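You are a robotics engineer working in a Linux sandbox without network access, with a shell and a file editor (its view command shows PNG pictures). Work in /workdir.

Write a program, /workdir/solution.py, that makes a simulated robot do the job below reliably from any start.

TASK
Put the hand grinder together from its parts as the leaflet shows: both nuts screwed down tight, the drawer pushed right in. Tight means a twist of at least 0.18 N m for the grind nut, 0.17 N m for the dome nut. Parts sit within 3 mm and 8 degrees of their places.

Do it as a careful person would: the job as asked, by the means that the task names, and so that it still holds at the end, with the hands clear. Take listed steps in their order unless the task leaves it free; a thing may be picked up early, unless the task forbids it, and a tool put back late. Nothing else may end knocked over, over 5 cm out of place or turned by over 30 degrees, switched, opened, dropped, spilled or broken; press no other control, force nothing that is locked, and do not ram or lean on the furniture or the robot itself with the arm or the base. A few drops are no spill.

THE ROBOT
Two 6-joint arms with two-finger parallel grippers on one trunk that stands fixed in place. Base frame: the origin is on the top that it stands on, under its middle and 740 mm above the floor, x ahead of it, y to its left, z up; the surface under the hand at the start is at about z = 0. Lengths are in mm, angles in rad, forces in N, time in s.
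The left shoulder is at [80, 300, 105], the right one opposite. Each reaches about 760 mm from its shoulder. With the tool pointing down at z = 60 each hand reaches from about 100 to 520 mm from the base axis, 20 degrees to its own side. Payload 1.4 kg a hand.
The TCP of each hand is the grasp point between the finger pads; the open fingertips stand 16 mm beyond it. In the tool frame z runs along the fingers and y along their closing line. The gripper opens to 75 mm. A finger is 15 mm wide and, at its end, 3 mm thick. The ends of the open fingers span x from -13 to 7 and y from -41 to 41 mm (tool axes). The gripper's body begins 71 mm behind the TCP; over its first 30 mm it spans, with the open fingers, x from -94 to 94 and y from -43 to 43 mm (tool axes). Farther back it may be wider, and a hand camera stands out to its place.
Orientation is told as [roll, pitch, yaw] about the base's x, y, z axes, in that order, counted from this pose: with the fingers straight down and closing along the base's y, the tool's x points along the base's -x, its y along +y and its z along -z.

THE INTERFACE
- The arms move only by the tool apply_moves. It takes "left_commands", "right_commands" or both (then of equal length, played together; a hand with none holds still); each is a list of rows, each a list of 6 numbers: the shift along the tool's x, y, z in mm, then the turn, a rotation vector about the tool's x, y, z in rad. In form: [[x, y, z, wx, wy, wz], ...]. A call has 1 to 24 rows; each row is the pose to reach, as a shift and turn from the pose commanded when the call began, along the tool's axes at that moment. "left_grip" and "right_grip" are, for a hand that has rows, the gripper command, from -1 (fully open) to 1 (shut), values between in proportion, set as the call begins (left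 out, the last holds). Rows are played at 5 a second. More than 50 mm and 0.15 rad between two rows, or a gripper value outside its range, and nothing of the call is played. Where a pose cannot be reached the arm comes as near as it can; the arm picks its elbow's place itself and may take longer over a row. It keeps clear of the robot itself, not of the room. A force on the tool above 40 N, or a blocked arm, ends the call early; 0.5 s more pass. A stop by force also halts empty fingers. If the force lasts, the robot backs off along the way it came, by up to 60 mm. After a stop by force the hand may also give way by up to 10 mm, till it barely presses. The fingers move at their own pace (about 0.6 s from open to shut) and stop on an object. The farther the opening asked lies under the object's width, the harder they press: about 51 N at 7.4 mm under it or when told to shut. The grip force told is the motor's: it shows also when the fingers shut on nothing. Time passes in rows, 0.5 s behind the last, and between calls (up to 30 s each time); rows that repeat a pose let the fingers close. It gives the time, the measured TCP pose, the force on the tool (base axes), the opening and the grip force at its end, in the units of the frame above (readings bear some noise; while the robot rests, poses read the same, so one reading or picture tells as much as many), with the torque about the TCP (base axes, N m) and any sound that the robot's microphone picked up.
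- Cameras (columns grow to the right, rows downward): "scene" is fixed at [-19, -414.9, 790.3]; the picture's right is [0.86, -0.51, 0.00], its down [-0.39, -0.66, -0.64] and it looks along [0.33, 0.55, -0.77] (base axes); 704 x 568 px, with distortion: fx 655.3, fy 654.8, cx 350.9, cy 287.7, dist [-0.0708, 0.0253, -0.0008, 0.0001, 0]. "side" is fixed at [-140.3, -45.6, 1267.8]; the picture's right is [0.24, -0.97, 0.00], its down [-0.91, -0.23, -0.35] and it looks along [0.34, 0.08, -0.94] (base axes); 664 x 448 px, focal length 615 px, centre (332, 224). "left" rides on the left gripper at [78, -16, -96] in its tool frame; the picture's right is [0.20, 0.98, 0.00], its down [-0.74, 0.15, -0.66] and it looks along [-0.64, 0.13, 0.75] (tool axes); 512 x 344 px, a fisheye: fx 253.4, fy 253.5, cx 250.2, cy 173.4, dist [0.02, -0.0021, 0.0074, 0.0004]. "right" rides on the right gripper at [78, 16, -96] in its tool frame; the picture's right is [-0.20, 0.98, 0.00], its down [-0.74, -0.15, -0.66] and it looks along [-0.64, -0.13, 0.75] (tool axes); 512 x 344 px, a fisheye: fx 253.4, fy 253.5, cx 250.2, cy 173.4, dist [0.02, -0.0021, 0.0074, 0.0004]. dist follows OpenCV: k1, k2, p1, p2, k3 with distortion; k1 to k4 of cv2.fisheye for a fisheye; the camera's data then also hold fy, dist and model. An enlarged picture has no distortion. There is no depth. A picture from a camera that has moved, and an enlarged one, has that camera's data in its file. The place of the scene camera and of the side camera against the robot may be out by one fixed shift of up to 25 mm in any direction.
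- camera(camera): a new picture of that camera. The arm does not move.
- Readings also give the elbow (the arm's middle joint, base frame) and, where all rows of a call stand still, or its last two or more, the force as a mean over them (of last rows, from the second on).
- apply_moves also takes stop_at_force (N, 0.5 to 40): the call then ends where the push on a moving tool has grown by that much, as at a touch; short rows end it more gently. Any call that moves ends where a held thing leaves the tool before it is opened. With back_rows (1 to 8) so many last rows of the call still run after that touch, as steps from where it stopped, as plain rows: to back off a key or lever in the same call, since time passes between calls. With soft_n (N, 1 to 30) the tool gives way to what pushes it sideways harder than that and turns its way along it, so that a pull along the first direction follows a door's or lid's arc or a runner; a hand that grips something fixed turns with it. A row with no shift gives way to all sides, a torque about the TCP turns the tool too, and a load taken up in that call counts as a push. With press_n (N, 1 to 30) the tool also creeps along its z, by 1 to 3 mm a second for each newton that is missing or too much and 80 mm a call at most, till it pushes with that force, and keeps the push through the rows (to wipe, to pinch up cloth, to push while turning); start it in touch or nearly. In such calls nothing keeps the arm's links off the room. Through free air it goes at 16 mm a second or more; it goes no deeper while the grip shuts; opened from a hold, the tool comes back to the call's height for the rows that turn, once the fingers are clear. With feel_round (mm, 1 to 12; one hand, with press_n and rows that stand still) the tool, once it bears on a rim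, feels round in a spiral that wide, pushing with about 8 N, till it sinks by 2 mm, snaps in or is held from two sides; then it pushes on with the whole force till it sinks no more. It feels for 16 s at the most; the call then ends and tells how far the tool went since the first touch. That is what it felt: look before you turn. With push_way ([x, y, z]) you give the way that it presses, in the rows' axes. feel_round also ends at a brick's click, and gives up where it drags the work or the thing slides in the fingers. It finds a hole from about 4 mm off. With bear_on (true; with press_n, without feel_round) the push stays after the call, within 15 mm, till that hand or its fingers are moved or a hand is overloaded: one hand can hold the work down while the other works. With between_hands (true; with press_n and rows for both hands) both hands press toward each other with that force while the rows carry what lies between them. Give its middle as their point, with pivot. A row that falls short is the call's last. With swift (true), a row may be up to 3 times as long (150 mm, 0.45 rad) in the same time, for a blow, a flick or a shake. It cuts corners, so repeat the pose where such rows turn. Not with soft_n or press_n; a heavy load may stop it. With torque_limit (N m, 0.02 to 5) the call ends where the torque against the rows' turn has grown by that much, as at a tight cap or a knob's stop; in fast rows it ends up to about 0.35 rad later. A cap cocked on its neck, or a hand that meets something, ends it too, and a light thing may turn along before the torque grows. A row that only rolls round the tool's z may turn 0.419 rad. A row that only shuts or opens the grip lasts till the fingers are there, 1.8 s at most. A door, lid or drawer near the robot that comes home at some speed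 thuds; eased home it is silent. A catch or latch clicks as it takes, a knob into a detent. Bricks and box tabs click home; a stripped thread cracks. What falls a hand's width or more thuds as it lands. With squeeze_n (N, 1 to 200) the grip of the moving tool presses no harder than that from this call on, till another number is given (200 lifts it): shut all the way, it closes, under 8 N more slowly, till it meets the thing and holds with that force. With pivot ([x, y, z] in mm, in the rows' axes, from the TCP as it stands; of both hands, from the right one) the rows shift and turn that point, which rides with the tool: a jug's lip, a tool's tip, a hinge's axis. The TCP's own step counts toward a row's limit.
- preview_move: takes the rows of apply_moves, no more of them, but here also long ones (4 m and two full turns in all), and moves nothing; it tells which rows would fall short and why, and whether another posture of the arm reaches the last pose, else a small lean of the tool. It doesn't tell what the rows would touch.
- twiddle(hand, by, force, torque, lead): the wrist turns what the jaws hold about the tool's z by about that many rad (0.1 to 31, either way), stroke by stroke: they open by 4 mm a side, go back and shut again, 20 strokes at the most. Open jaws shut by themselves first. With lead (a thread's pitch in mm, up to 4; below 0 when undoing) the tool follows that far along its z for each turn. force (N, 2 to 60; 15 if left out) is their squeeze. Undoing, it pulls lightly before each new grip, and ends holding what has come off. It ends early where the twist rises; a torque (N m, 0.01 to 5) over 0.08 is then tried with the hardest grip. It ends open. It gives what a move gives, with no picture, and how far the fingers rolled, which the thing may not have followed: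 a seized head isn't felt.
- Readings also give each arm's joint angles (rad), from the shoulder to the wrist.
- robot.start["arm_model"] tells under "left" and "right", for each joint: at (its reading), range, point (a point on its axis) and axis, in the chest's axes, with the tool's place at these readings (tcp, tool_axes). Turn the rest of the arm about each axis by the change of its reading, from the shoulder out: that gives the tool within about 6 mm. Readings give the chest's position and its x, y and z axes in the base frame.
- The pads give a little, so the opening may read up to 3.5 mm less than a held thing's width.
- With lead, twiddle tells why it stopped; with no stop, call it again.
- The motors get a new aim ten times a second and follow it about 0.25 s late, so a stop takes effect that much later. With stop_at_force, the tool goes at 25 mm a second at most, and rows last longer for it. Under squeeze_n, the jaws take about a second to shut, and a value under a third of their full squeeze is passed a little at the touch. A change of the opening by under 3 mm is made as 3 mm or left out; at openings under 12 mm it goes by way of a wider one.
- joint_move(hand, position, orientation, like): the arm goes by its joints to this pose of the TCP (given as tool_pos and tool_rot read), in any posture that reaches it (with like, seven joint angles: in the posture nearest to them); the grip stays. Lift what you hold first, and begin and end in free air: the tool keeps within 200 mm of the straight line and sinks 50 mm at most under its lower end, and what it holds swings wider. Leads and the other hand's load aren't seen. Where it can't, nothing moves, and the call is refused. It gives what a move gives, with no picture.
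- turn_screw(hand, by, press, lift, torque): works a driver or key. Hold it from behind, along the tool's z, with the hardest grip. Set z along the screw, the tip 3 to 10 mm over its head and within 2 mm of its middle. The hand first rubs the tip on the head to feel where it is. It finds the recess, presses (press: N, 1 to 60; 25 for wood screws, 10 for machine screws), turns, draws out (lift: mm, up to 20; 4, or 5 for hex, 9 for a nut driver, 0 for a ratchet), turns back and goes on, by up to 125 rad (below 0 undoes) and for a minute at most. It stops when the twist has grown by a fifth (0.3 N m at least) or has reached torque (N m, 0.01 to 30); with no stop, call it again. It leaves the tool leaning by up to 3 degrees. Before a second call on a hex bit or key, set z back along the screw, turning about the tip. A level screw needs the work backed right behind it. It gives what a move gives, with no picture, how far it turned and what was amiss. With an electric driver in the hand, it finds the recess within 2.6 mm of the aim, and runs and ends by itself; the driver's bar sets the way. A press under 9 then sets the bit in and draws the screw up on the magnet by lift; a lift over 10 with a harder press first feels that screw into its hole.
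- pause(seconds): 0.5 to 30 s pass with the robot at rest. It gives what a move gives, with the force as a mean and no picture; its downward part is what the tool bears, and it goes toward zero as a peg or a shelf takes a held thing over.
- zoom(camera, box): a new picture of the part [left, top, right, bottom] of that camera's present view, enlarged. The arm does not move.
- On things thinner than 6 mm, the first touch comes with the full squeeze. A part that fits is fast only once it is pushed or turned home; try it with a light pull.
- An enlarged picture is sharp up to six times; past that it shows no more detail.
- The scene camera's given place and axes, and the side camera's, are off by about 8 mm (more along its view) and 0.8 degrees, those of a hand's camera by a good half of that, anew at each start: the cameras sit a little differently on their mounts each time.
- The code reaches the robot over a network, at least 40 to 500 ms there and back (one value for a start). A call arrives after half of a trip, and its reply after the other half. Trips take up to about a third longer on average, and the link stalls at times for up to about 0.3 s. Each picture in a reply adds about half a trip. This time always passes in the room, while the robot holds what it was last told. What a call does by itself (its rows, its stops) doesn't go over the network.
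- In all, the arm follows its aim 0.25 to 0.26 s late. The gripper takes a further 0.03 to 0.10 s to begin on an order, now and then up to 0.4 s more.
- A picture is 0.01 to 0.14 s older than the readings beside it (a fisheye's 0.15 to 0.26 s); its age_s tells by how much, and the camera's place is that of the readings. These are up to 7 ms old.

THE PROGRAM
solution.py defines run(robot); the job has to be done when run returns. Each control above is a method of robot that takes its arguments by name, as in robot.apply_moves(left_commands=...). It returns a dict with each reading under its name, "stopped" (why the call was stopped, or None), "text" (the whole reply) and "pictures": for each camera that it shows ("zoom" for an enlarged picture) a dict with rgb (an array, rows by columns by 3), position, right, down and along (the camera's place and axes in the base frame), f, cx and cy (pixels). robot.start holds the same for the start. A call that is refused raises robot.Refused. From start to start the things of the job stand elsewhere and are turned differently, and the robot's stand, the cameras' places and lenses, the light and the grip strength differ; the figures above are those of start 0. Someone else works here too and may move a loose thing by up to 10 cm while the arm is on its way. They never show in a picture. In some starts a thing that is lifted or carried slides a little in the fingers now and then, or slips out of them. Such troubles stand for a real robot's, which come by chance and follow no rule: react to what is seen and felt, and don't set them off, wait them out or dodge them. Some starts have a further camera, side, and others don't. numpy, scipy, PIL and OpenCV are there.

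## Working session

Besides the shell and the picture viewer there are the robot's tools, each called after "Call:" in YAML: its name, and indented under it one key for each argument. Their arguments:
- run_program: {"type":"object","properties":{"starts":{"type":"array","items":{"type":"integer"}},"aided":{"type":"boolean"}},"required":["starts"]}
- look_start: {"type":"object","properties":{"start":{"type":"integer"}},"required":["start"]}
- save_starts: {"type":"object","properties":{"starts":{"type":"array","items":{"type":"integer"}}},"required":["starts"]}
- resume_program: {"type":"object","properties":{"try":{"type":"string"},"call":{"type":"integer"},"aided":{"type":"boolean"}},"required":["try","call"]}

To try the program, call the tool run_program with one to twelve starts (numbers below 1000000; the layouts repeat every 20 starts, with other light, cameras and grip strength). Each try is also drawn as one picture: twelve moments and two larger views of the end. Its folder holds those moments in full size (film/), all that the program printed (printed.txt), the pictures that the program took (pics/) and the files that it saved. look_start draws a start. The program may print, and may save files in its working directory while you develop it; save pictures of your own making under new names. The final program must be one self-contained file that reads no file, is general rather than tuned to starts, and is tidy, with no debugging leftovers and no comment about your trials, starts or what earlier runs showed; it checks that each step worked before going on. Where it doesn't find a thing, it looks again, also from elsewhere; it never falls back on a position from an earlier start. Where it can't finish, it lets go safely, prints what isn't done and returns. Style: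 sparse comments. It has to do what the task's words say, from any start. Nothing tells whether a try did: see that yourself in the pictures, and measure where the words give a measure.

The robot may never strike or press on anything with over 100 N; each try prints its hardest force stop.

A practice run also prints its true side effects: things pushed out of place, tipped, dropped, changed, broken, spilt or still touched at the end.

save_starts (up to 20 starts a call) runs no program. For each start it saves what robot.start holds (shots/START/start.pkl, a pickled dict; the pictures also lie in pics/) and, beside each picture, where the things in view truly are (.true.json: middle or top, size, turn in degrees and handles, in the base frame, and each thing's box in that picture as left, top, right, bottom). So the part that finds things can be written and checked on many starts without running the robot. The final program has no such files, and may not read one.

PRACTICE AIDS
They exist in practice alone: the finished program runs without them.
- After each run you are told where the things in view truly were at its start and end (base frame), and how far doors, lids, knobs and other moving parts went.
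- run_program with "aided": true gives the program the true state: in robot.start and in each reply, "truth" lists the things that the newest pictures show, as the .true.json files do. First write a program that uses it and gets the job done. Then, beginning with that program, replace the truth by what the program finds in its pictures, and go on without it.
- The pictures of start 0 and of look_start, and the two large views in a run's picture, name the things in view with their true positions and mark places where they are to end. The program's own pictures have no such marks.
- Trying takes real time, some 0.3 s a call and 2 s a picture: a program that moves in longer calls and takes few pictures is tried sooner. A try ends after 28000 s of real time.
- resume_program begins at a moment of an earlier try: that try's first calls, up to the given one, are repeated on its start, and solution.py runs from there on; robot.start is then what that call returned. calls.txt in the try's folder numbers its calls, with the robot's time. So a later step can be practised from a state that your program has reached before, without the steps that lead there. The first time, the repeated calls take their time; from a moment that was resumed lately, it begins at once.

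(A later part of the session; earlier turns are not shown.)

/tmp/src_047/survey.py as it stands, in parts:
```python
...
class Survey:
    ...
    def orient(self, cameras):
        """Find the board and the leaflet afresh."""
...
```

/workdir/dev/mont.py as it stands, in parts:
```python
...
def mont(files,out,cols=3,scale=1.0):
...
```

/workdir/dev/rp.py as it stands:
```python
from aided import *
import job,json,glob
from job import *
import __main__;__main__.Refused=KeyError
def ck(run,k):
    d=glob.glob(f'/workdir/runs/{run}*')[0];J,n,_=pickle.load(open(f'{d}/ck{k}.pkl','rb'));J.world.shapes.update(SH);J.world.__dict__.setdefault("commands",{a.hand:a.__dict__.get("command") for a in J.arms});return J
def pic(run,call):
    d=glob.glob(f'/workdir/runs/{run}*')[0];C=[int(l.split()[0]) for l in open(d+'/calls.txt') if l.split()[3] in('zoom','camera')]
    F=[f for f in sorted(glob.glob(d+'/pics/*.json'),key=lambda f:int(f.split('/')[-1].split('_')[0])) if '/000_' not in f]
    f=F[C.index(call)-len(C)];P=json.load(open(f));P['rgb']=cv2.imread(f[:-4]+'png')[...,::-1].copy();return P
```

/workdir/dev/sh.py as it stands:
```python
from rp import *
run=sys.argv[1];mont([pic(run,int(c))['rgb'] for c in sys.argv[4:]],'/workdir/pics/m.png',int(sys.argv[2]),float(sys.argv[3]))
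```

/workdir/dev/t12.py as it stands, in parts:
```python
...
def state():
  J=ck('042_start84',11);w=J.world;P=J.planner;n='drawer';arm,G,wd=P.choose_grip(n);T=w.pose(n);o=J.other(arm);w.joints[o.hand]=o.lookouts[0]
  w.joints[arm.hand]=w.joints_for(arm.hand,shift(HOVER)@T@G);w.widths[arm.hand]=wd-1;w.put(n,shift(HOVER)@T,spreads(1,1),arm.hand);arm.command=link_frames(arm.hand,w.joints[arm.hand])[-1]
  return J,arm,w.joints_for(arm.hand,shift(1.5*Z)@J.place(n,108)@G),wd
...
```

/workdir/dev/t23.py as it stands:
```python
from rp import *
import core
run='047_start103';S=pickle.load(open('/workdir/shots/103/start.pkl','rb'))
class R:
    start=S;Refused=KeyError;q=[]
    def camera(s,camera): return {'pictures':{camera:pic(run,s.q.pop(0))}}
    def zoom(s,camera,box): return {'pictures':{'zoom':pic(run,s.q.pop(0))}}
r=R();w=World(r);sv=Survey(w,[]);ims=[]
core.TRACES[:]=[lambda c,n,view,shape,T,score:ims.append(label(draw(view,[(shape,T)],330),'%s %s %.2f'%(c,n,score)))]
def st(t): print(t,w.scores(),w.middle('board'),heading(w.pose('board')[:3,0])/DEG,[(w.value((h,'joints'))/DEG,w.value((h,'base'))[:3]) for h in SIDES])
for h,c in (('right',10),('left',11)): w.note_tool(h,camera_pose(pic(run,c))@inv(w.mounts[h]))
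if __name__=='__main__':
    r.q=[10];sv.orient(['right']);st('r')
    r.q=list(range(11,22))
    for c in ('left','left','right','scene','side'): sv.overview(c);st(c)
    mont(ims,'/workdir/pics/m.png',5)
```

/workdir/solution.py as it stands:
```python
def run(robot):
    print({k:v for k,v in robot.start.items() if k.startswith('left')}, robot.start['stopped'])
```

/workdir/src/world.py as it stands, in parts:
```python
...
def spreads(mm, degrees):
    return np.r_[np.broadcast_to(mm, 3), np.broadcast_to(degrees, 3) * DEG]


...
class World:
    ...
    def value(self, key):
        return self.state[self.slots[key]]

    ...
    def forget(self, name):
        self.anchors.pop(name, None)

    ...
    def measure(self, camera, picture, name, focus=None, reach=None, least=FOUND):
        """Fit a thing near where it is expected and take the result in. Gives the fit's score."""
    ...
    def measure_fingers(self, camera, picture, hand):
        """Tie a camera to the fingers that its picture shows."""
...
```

View /workdir/pics/m.png

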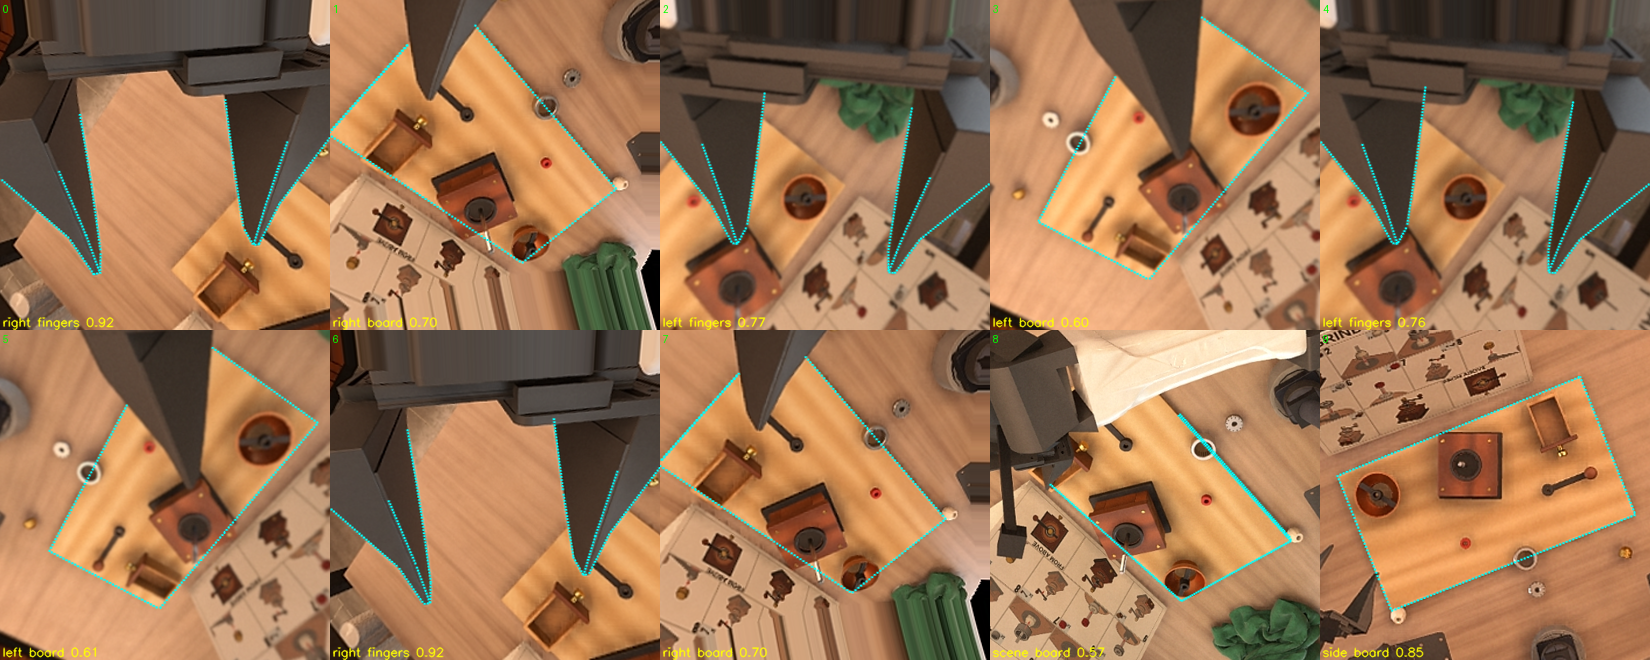

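```bash
cd /workdir/dev && python3 sh.py 047_start103 6 0.5 16 17 18 19 20 21 103 115 116 118 119 120; cat ../src/vision.py | sed -n 30,163p
```

```text
def resample(picture, rays):
    """The picture's colours along a grid of rays, and where it has them."""
    uv = (to_pixels(picture, rays) - .5).astype(np.float32)
    rgb = picture["rgb"]
    valid = (uv > 2).all(-1) & (uv < np.array(rgb.shape[1::-1]) - 3).all(-1) & (rays[..., 2] > 0)
    coarse = np.median(norm(np.diff(uv, axis=1))[valid[:, 1:]]) if valid[:, 1:].any() else 1
    if coarse > 1.2:
        rgb = cv2.GaussianBlur(rgb, (0, 0), .45 * coarse)
    return cv2.remap(rgb, uv[..., 0], uv[..., 1], cv2.INTER_CUBIC, borderMode=cv2.BORDER_REPLICATE), valid


def tones(rgb):
    """Log colours with their hue brought out."""
    tone = np.log(rgb.astype(np.float32) + 20)
    return tone + 1.5 * (tone - tone.mean(2, keepdims=True))


class View:
    """A pinhole cut-out of a picture that shows `reach` mm round a target."""

    def __init__(self, picture, camera, target, reach, size, screen=None):
        self.eye, self.size, self.screen = camera[:3, 3], size, screen
        z = unit(target - self.eye)
        x = unit(np.cross(z, camera[:3, 1]))
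        self.pose = shift(self.eye)
        self.pose[:3, :3] = np.c_[x, np.cross(z, x), z]
        self.back, self.mid = inv(self.pose), (size - 1) / 2
        self.f = size / 2 * max(norm(target - self.eye) / reach, .8)
        self.scale = self.f / norm(target - self.eye)
        g = (np.arange(size) - self.mid) / self.f
        rays = np.dstack([*np.meshgrid(g, g), np.ones((size, size))]) @ self.pose[:3, :3].T @ camera[:3, :3]
        self.rgb, self.valid = resample(picture, rays)
        self.tone = tones(self.rgb)
        self.slopes, self.edge_maps = {}, []

    def project(self, points):
        c = apply(self.back, points)
        return c[..., :2] / np.maximum(c[..., 2:], 1) * self.f + self.mid

    def gradient(self, blur):
        if blur not in self.slopes:
            smooth = cv2.GaussianBlur(self.tone, (0, 0), blur)
            self.slopes[blur] = [cv2.Sobel(smooth, -1, *d, scale=blur / 8) for d in ((1, 0), (0, 1))]
        return self.slopes[blur]

    def shows(self, uv):
        i = np.round(uv).astype(int)
        inside = ((i >= 0) & (i < self.size)).all(-1)
        i = np.clip(i, 0, self.size - 1)
        return inside & self.valid[i[..., 1], i[..., 0]]

    def exposure(self, shape, T):
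        """The share of a shape's bulk that is in plain view."""
        points = apply(T, np.random.default_rng(0).choice(shape.start, (2, 150)).mean(0))
        return np.mean(self.shows(self.project(points)) & ~self.screen(points, self.eye))

    def samples(self, shape, T, most=600):
        """Points on the shape's visible edges, with their pixels, normals and weights."""
        eye = apply(inv(T), self.eye)
        front = ((eye - shape.start)[:, None] * shape.faces).sum(2) > 0
        rim = front[:, 0] != front[:, 1]
        i = np.flatnonzero(rim | (shape.sharp & front[:, 0]))
        a, b = (self.project(apply(T, p)) for p in (shape.start[i], shape.start[i] + shape.span[i]))
        length = norm(b - a) * (self.shows(a) | self.shows(b))
        total = np.r_[0, np.cumsum(length)]
        spacing = max(3, total[-1] / most)
        along = np.arange(spacing / 2, total[-1], spacing)
        k = np.searchsorted(total, along) - 1
        points = shape.start[i[k]] + shape.span[i[k]] * ((along - total[k]) / length[k])[:, None]
        normal = unit((b - a)[k])[:, ::-1] * [1, -1]
        placed = apply(T, points)
        uv = self.project(placed)
        keep = np.flatnonzero(self.shows(uv) & ~screened(shape.pieces, points, eye))
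        if self.screen:
            aside = normal[keep] @ self.pose[:3, :2].T * norm(placed[keep] - self.eye)[:, None] * 2.5 / self.f
            keep = keep[~self.screen(np.vstack([placed[keep] + aside, placed[keep] - aside]), self.eye).reshape(2, -1).any(0)]
        return points[keep], uv[keep], normal[keep], np.where(rim[i[k[keep]]], 1, .5) * spacing / 3

    def edge_peaks(self, uv, normal, span, blur):
        """Offsets and strengths of the picture's edges along each normal."""
        d = np.arange(-span, span + 1)
        tangent = normal[:, ::-1] * [1, -1]
        at = uv[:, None] + normal[:, None] * d[:, None]
        rows = [(at + tangent[:, None] * k).astype(np.float32) for k in (-2, 0, 2)]
        gx, gy = (np.mean([cv2.remap(g, m[..., 0], m[..., 1], cv2.INTER_LINEAR) for m in rows], 0) for g in self.gradient(blur))
        across, along = (norm(gx * v[:, 0, None, None] + gy * v[:, 1, None, None]) for v in (normal, tangent))
        a, b, c = across[:, :-2], across[:, 1:-1], across[:, 2:]
        peak = (b > a) & (b >= c) & self.shows(at[:, 1:-1])
        offset = d[1:-1] + np.where(peak, (a - c) / (2 * (a - 2 * b + c) - 1e-9), 0)
        e = np.maximum(b - 1.5 * along[:, 1:-1], 0) ** 2
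        return offset, peak * e / (e + FAINT**2)

    def match(self, shape, T, span):
        """Shift a shape across the view, by span mm at most, to where most of its edges are."""
        if not self.edge_maps:
            gx, gy = self.gradient(1.3)
            for a in np.arange(8) * np.pi / 8:
                c, s = np.float32(np.cos(a)), np.float32(np.sin(a))
                e = np.maximum(norm(gx * c + gy * s) - 1.2 * norm(gy * c - gx * s), 0) ** 2
                e = (e / (e + FAINT**2) * self.valid).astype(np.float32)
                self.edge_maps.append(np.pad(e - .6 * cv2.blur(e, (15, 15)), self.size))
        span = min(int(span * self.scale) + 1, self.size // 2)
        _, uv, normal, weight = self.samples(shape, T, 250)
        bins = np.round(heading(normal) * 8 / np.pi).astype(int) % 8
        score = np.zeros((2 * span + 1,) * 2, np.float32)
        for b, (u, v), w in zip(bins, np.round(uv).astype(int) + self.size - span, weight):
            cv2.scaleAdd(self.edge_maps[b][v:v + 2 * span + 1, u:u + 2 * span + 1], float(w), score, score)
        _, best, _, at = cv2.minMaxLoc(score)
        turn = np.cross(Z, np.r_[(np.array(at) - span) / self.f, 0]) * (best > 0)
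        return best / (weight.sum() + 10), nudge(T, self.eye, np.r_[0, 0, 0, self.pose[:3, :3] @ turn])

    def fit(self, shape, T, prior, doubt, spreads=(4, 2, 1.2)):
        """Slide a shape from T onto the edges, held to the prior pose with covariance doubt.

        Gives the share of its edges that were found, the pose, and the information on that pose."""
        stiffness = np.linalg.inv(doubt)
        for spread in spreads:
            points, uv, normal, weight = self.samples(shape, T)
            if weight.sum() < 8:
                return 0., T, np.zeros((6, 6))
            offset, strength = self.edge_peaks(uv, normal, int(2.5 * spread) + 2, 1.6 if spread > 3 else 1.1)
            for sigma in np.geomspace(spread, max(spread / 2, .7), 6):
                centre, p = apply(T, shape.middle), apply(T, points)
                c = apply(self.back, p)
                gap = offset - ((self.project(p) - uv) * normal).sum(1)[:, None]
                share = strength * np.exp(-gap**2 / (2 * sigma**2))
                move = np.c_[normal, -(normal * c[:, :2]).sum(1) / c[:, 2]] * (self.f / c[:, 2:]) @ self.pose[:3, :3].T
                J = np.c_[move, np.cross(p - centre, move)]
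                w = .3 * weight / (share.sum(1) + .15) / sigma**2
                information = J.T @ (J * (w * share.sum(1))[:, None])
                pull = J.T @ (w * (share * gap).sum(1)) - stiffness @ step_between(prior, T, shape.middle)
                T = nudge(T, centre, 1.2 * np.linalg.solve(information + stiffness, pull))
        return weight @ (strength * np.exp(-gap**2 / 2)).max(1) / (weight.sum() + 5), T, information
```

View /workdir/pics/m.png

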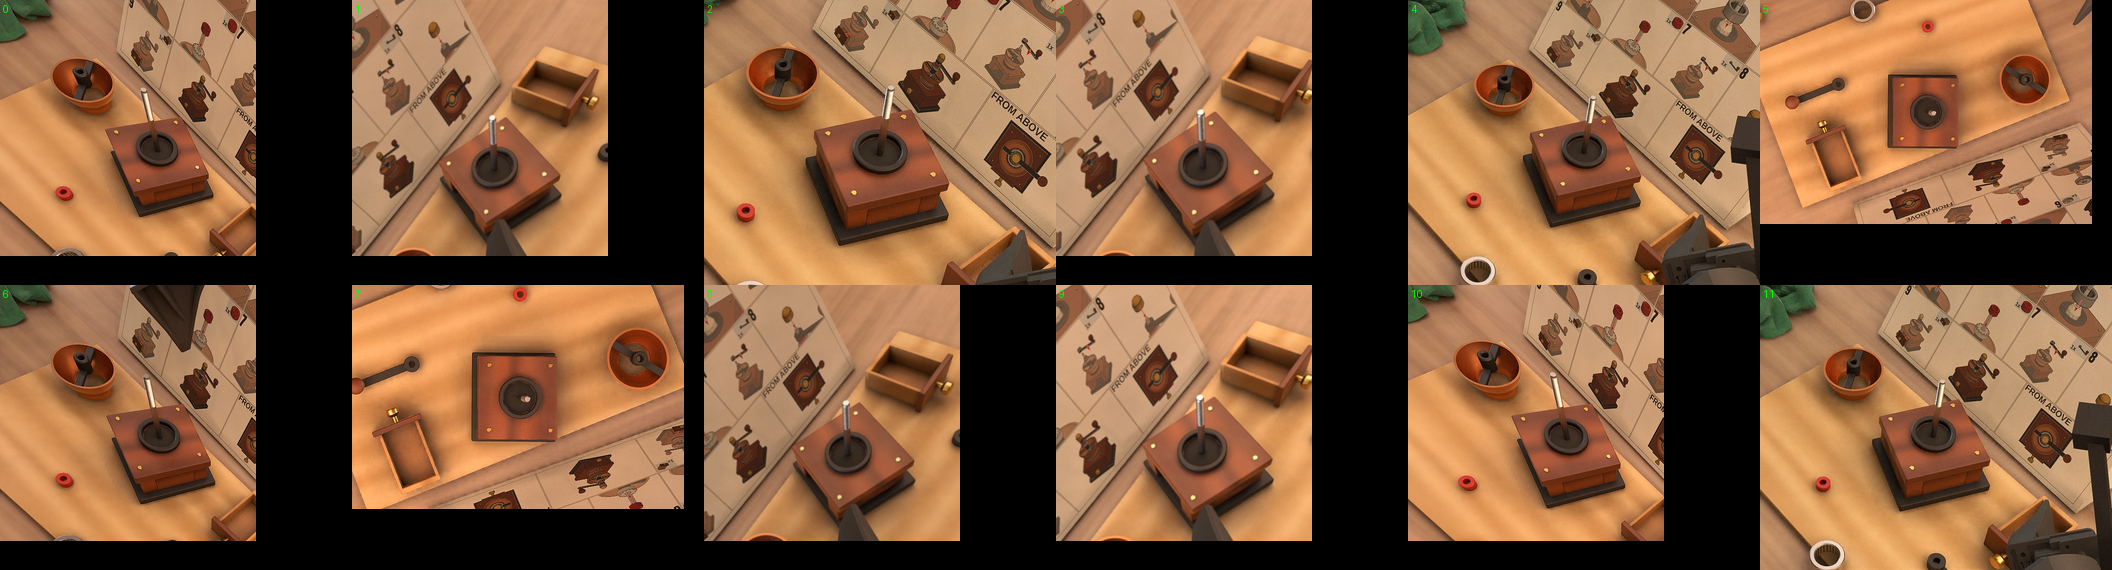

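```bash
cd /workdir/dev && cat > t24.py <<'E'
from t23 import *
r.q=[10];sv.orient(['right']);w.robot=None;blob=pickle.dumps(w);P=pic(run,11);rng=np.random.default_rng(1);bad=[]
for k in range(16):
    v=pickle.loads(blob);v.state[v.slots['board']]+=rng.normal(size=6)*spreads([1,1,0],[0,0,.1]);ims.clear()
    v.measure_fingers('left',P,'left');s=v.measure('left',P,'board');print('%.2f %.0f'%(s,v.surprise),v.value(('left','joints'))/DEG)
    if s<.57: bad.append(ims[-1])
bad and mont(bad[:5],'/workdir/pics/m.png',5)
E
python3 t24.py
```

```text
0.60 5 [ 0.46  0.3   0.37  1.04  1.69 -2.12]
0.60 5 [ 0.45  0.29  0.36  1.08  1.69 -2.11]
0.60 5 [ 0.43  0.28  0.36  1.13  1.7  -2.09]
0.60 5 [ 0.45  0.27  0.36  1.11  1.68 -2.13]
0.60 5 [ 0.41  0.23  0.36  1.23  1.71 -2.09]
0.60 5 [ 0.47  0.28  0.37  1.    1.69 -2.19]
0.60 5 [ 0.42  0.26  0.37  1.14  1.73 -2.1 ]
0.60 5 [ 0.43  0.28  0.36  1.12  1.7  -2.1 ]
0.60 5 [ 0.45  0.31  0.36  1.06  1.69 -2.09]
0.60 5 [ 0.44  0.28  0.37  1.08  1.71 -2.13]
0.60 5 [ 0.44  0.29  0.36  1.08  1.7  -2.09]
0.60 5 [ 0.44  0.3   0.36  1.07  1.69 -2.09]
0.59 5 [ 0.41  0.3   0.37  1.11  1.72 -2.03]
0.60 5 [ 0.42  0.29  0.37  1.11  1.72 -2.07]
0.60 5 [ 0.46  0.3   0.36  1.04  1.67 -2.13]
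0.60 5 [ 0.41  0.31  0.37  1.07  1.73 -2.04]
```

```bash
cd /workdir/dev && cat > t24.py <<'E'
from t23 import *
r.q=[10];sv.orient(['right']);w.forget('leaflet');w.robot=None;blob=pickle.dumps(w);P=pic(run,11);bad=[];D=np.random.default_rng
for k in range(24):
    np.random.default_rng=lambda s:D(k)
    v=pickle.loads(blob);ims.clear()
    v.measure_fingers('left',P,'left');s=v.measure('left',P,'board');print('%.2f %.0f'%(s,v.surprise),v.value(('left','joints'))/DEG if abs(v.surprise-5)>2 else '',end='; ')
    if abs(v.surprise-5)>2: bad.append(ims[-1])
bad and mont(bad[:5],'/workdir/pics/m.png',5)
E
python3 t24.py
```

```text
0.52 25 [ 0.22 -1.36 -0.71  0.92  1.41 -1.57]; 0.60 5 ; rejected left board [15.61 14.6  11.72  0.17 -0.03 -0.03] 71.14
0.00 71 [0. 0. 0. 0. 0. 0.]; 0.60 5 ; rejected left board [15.6  14.6  11.73  0.17 -0.03 -0.03] 70.9
0.00 71 [0. 0. 0. 0. 0. 0.]; 0.60 5 ; 0.60 5 ; 0.60 5 ; 0.60 5 ; 0.52 24 [ 0.22 -1.35 -0.7   0.94  1.41 -1.56]; 0.59 5 ; rejected left board [15.59 14.6  11.71  0.17 -0.03 -0.03] 70.76
0.00 71 [0. 0. 0. 0. 0. 0.]; 0.45 8 [-0.14 -0.47 -0.59  2.89  0.97 -1.14]; 0.59 5 ; 0.59 5 ; 0.60 5 ; 0.60 5 ; 0.52 25 [ 0.22 -1.35 -0.69  0.91  1.43 -1.56]; 0.52 25 [ 0.22 -1.35 -0.71  0.93  1.41 -1.56]; 0.60 5 ; rejected left board [15.57 14.6  11.74  0.17 -0.03 -0.03] 69.71
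0.00 70 [0. 0. 0. 0. 0. 0.]; 0.53 24 [ 0.22 -1.35 -0.72  0.95  1.41 -1.57]; 0.60 5 ; 0.60 5 ; 
```

View /workdir/pics/m.png

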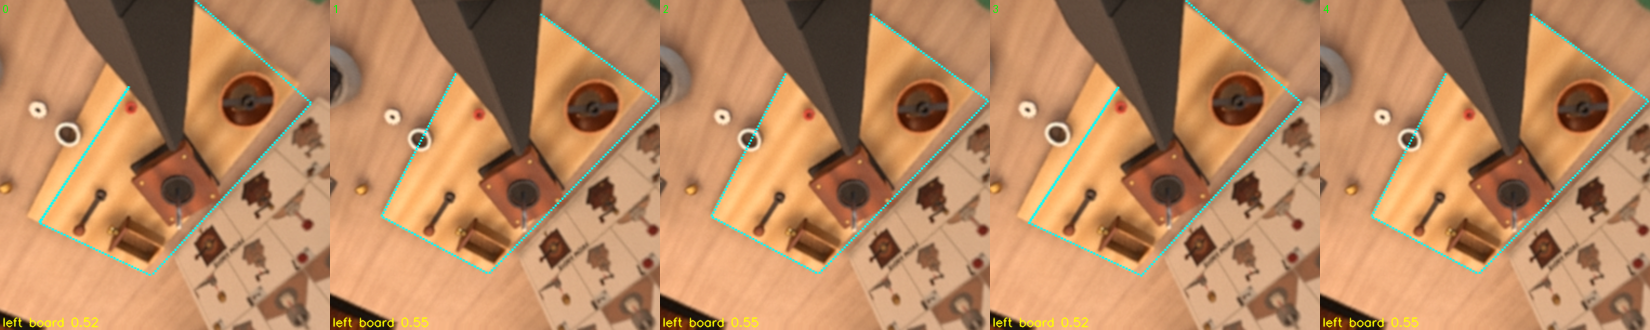

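```bash
cd /workdir; ls; ls src dev; wc -l src/*.py; cat build.py
```

```text
build.py
data
dev
pics
runs
shots
solution.py
src
start0
dev:
__pycache__
aid.py
aided.py
arm.py
c0.py
c1.py
c1_5.txt
c2.py
cam5.pkl
cam7.pkl
d1.py
d2.py
dims.py
dims2.py
e1.py
ed.py
ex.py
f1.py
f2.py
fit1.pkl
h1.py
hack1.py
hack2.py
k0.py
k1.py
kin.py
lg
lint.py
live.py
models.py
mont.py
old_shove.txt
plot.py
pv.py
pv2.py
r1.py
rp.py
s1.pkl
s1.py
s10.pkl
s11.pkl
s2.pkl
s2.py
s3.pkl
s4.pkl
s4_0.pkl
s4_1.pkl
s4_10.pkl
s4_11.pkl
s4_2.pkl
s4_3.pkl
s4_4.pkl
s4_5.pkl
s4_6.pkl
s4_7.pkl
s4_8.pkl
s4_9.pkl
s5.pkl
s6.pkl
s7.pkl
s8.pkl
s8_0.pkl
s8_1.pkl
s8_10.pkl
s8_11.pkl
s8_12.pkl
s8_13.pkl
s8_14.pkl
s8_15.pkl
s8_16.pkl
s8_17.pkl
s8_18.pkl
s8_19.pkl
s8_2.pkl
s8_20.pkl
s8_21.pkl
s8_22.pkl
s8_23.pkl
s8_24.pkl
s8_25.pkl
s8_3.pkl
s8_4.pkl
s8_5.pkl
s8_6.pkl
s8_7.pkl
s8_8.pkl
s8_9.pkl
s9.pkl
sh.py
sm.py
stub
t0.py
t1.py
t10.py
t11.py
t12.py
t13.py
t14.py
t15.py
t16.py
t17.py
t2.py
t20.py
t21.py
t22.py
t23.py
t24.py
t3.py
t4.py
t5.py
t6.py
t7.py
t8.py
t9.py
v0.py
v1.py
vis.py

src:
__pycache__
arms.py
core.py
job.py
planner.py
shapes.py
survey.py
vision.py
world.py
   199 src/arms.py
   138 src/core.py
   500 src/job.py
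   236 src/planner.py
   179 src/shapes.py
   283 src/survey.py
   163 src/vision.py
   273 src/world.py
  1971 total
"""Joins src/*.py into one solution.py without the debugging aids."""
import ast,re,sys
out=[]
for m in 'core shapes vision world arms survey planner job'.split():
    s=open(f'/workdir/src/{m}.py').read();L=s.split('\n');cut=set()
    for n in ast.walk(ast.parse(s)):
        call=lambda n:isinstance(n,ast.Expr) and isinstance(n.value,ast.Call) and getattr(n.value.func,'id','') in('say','trace')
        if call(n) or (isinstance(n,ast.If) and not n.orelse and all(map(call,n.body))) or (isinstance(n,ast.FunctionDef) and n.name in('say','trace')) or (isinstance(n,ast.ImportFrom) and n.names[0].name=='*'):
            cut|=set(range(n.lineno-1,n.end_lineno))
    L=[l for i,l in enumerate(L) if i not in cut and not l.endswith('# dev') and not l.startswith('TRACES')]
    out.append('\n'.join(L).strip('\n'))
s=re.sub(r'\n{4,}','\n\n\n','\n\n\n'.join(out))+'\n';s=re.sub(r'\n\n\n( +)',r'\n\n\1',s);ast.parse(s)
assert not re.search(r'(?<![.a-z])(say|trace|TRACES)\b',s)
open(sys.argv[1] if sys.argv[1:] else '/workdir/solution.py','w').write(s);print(s.count('\n'),'lines')
```

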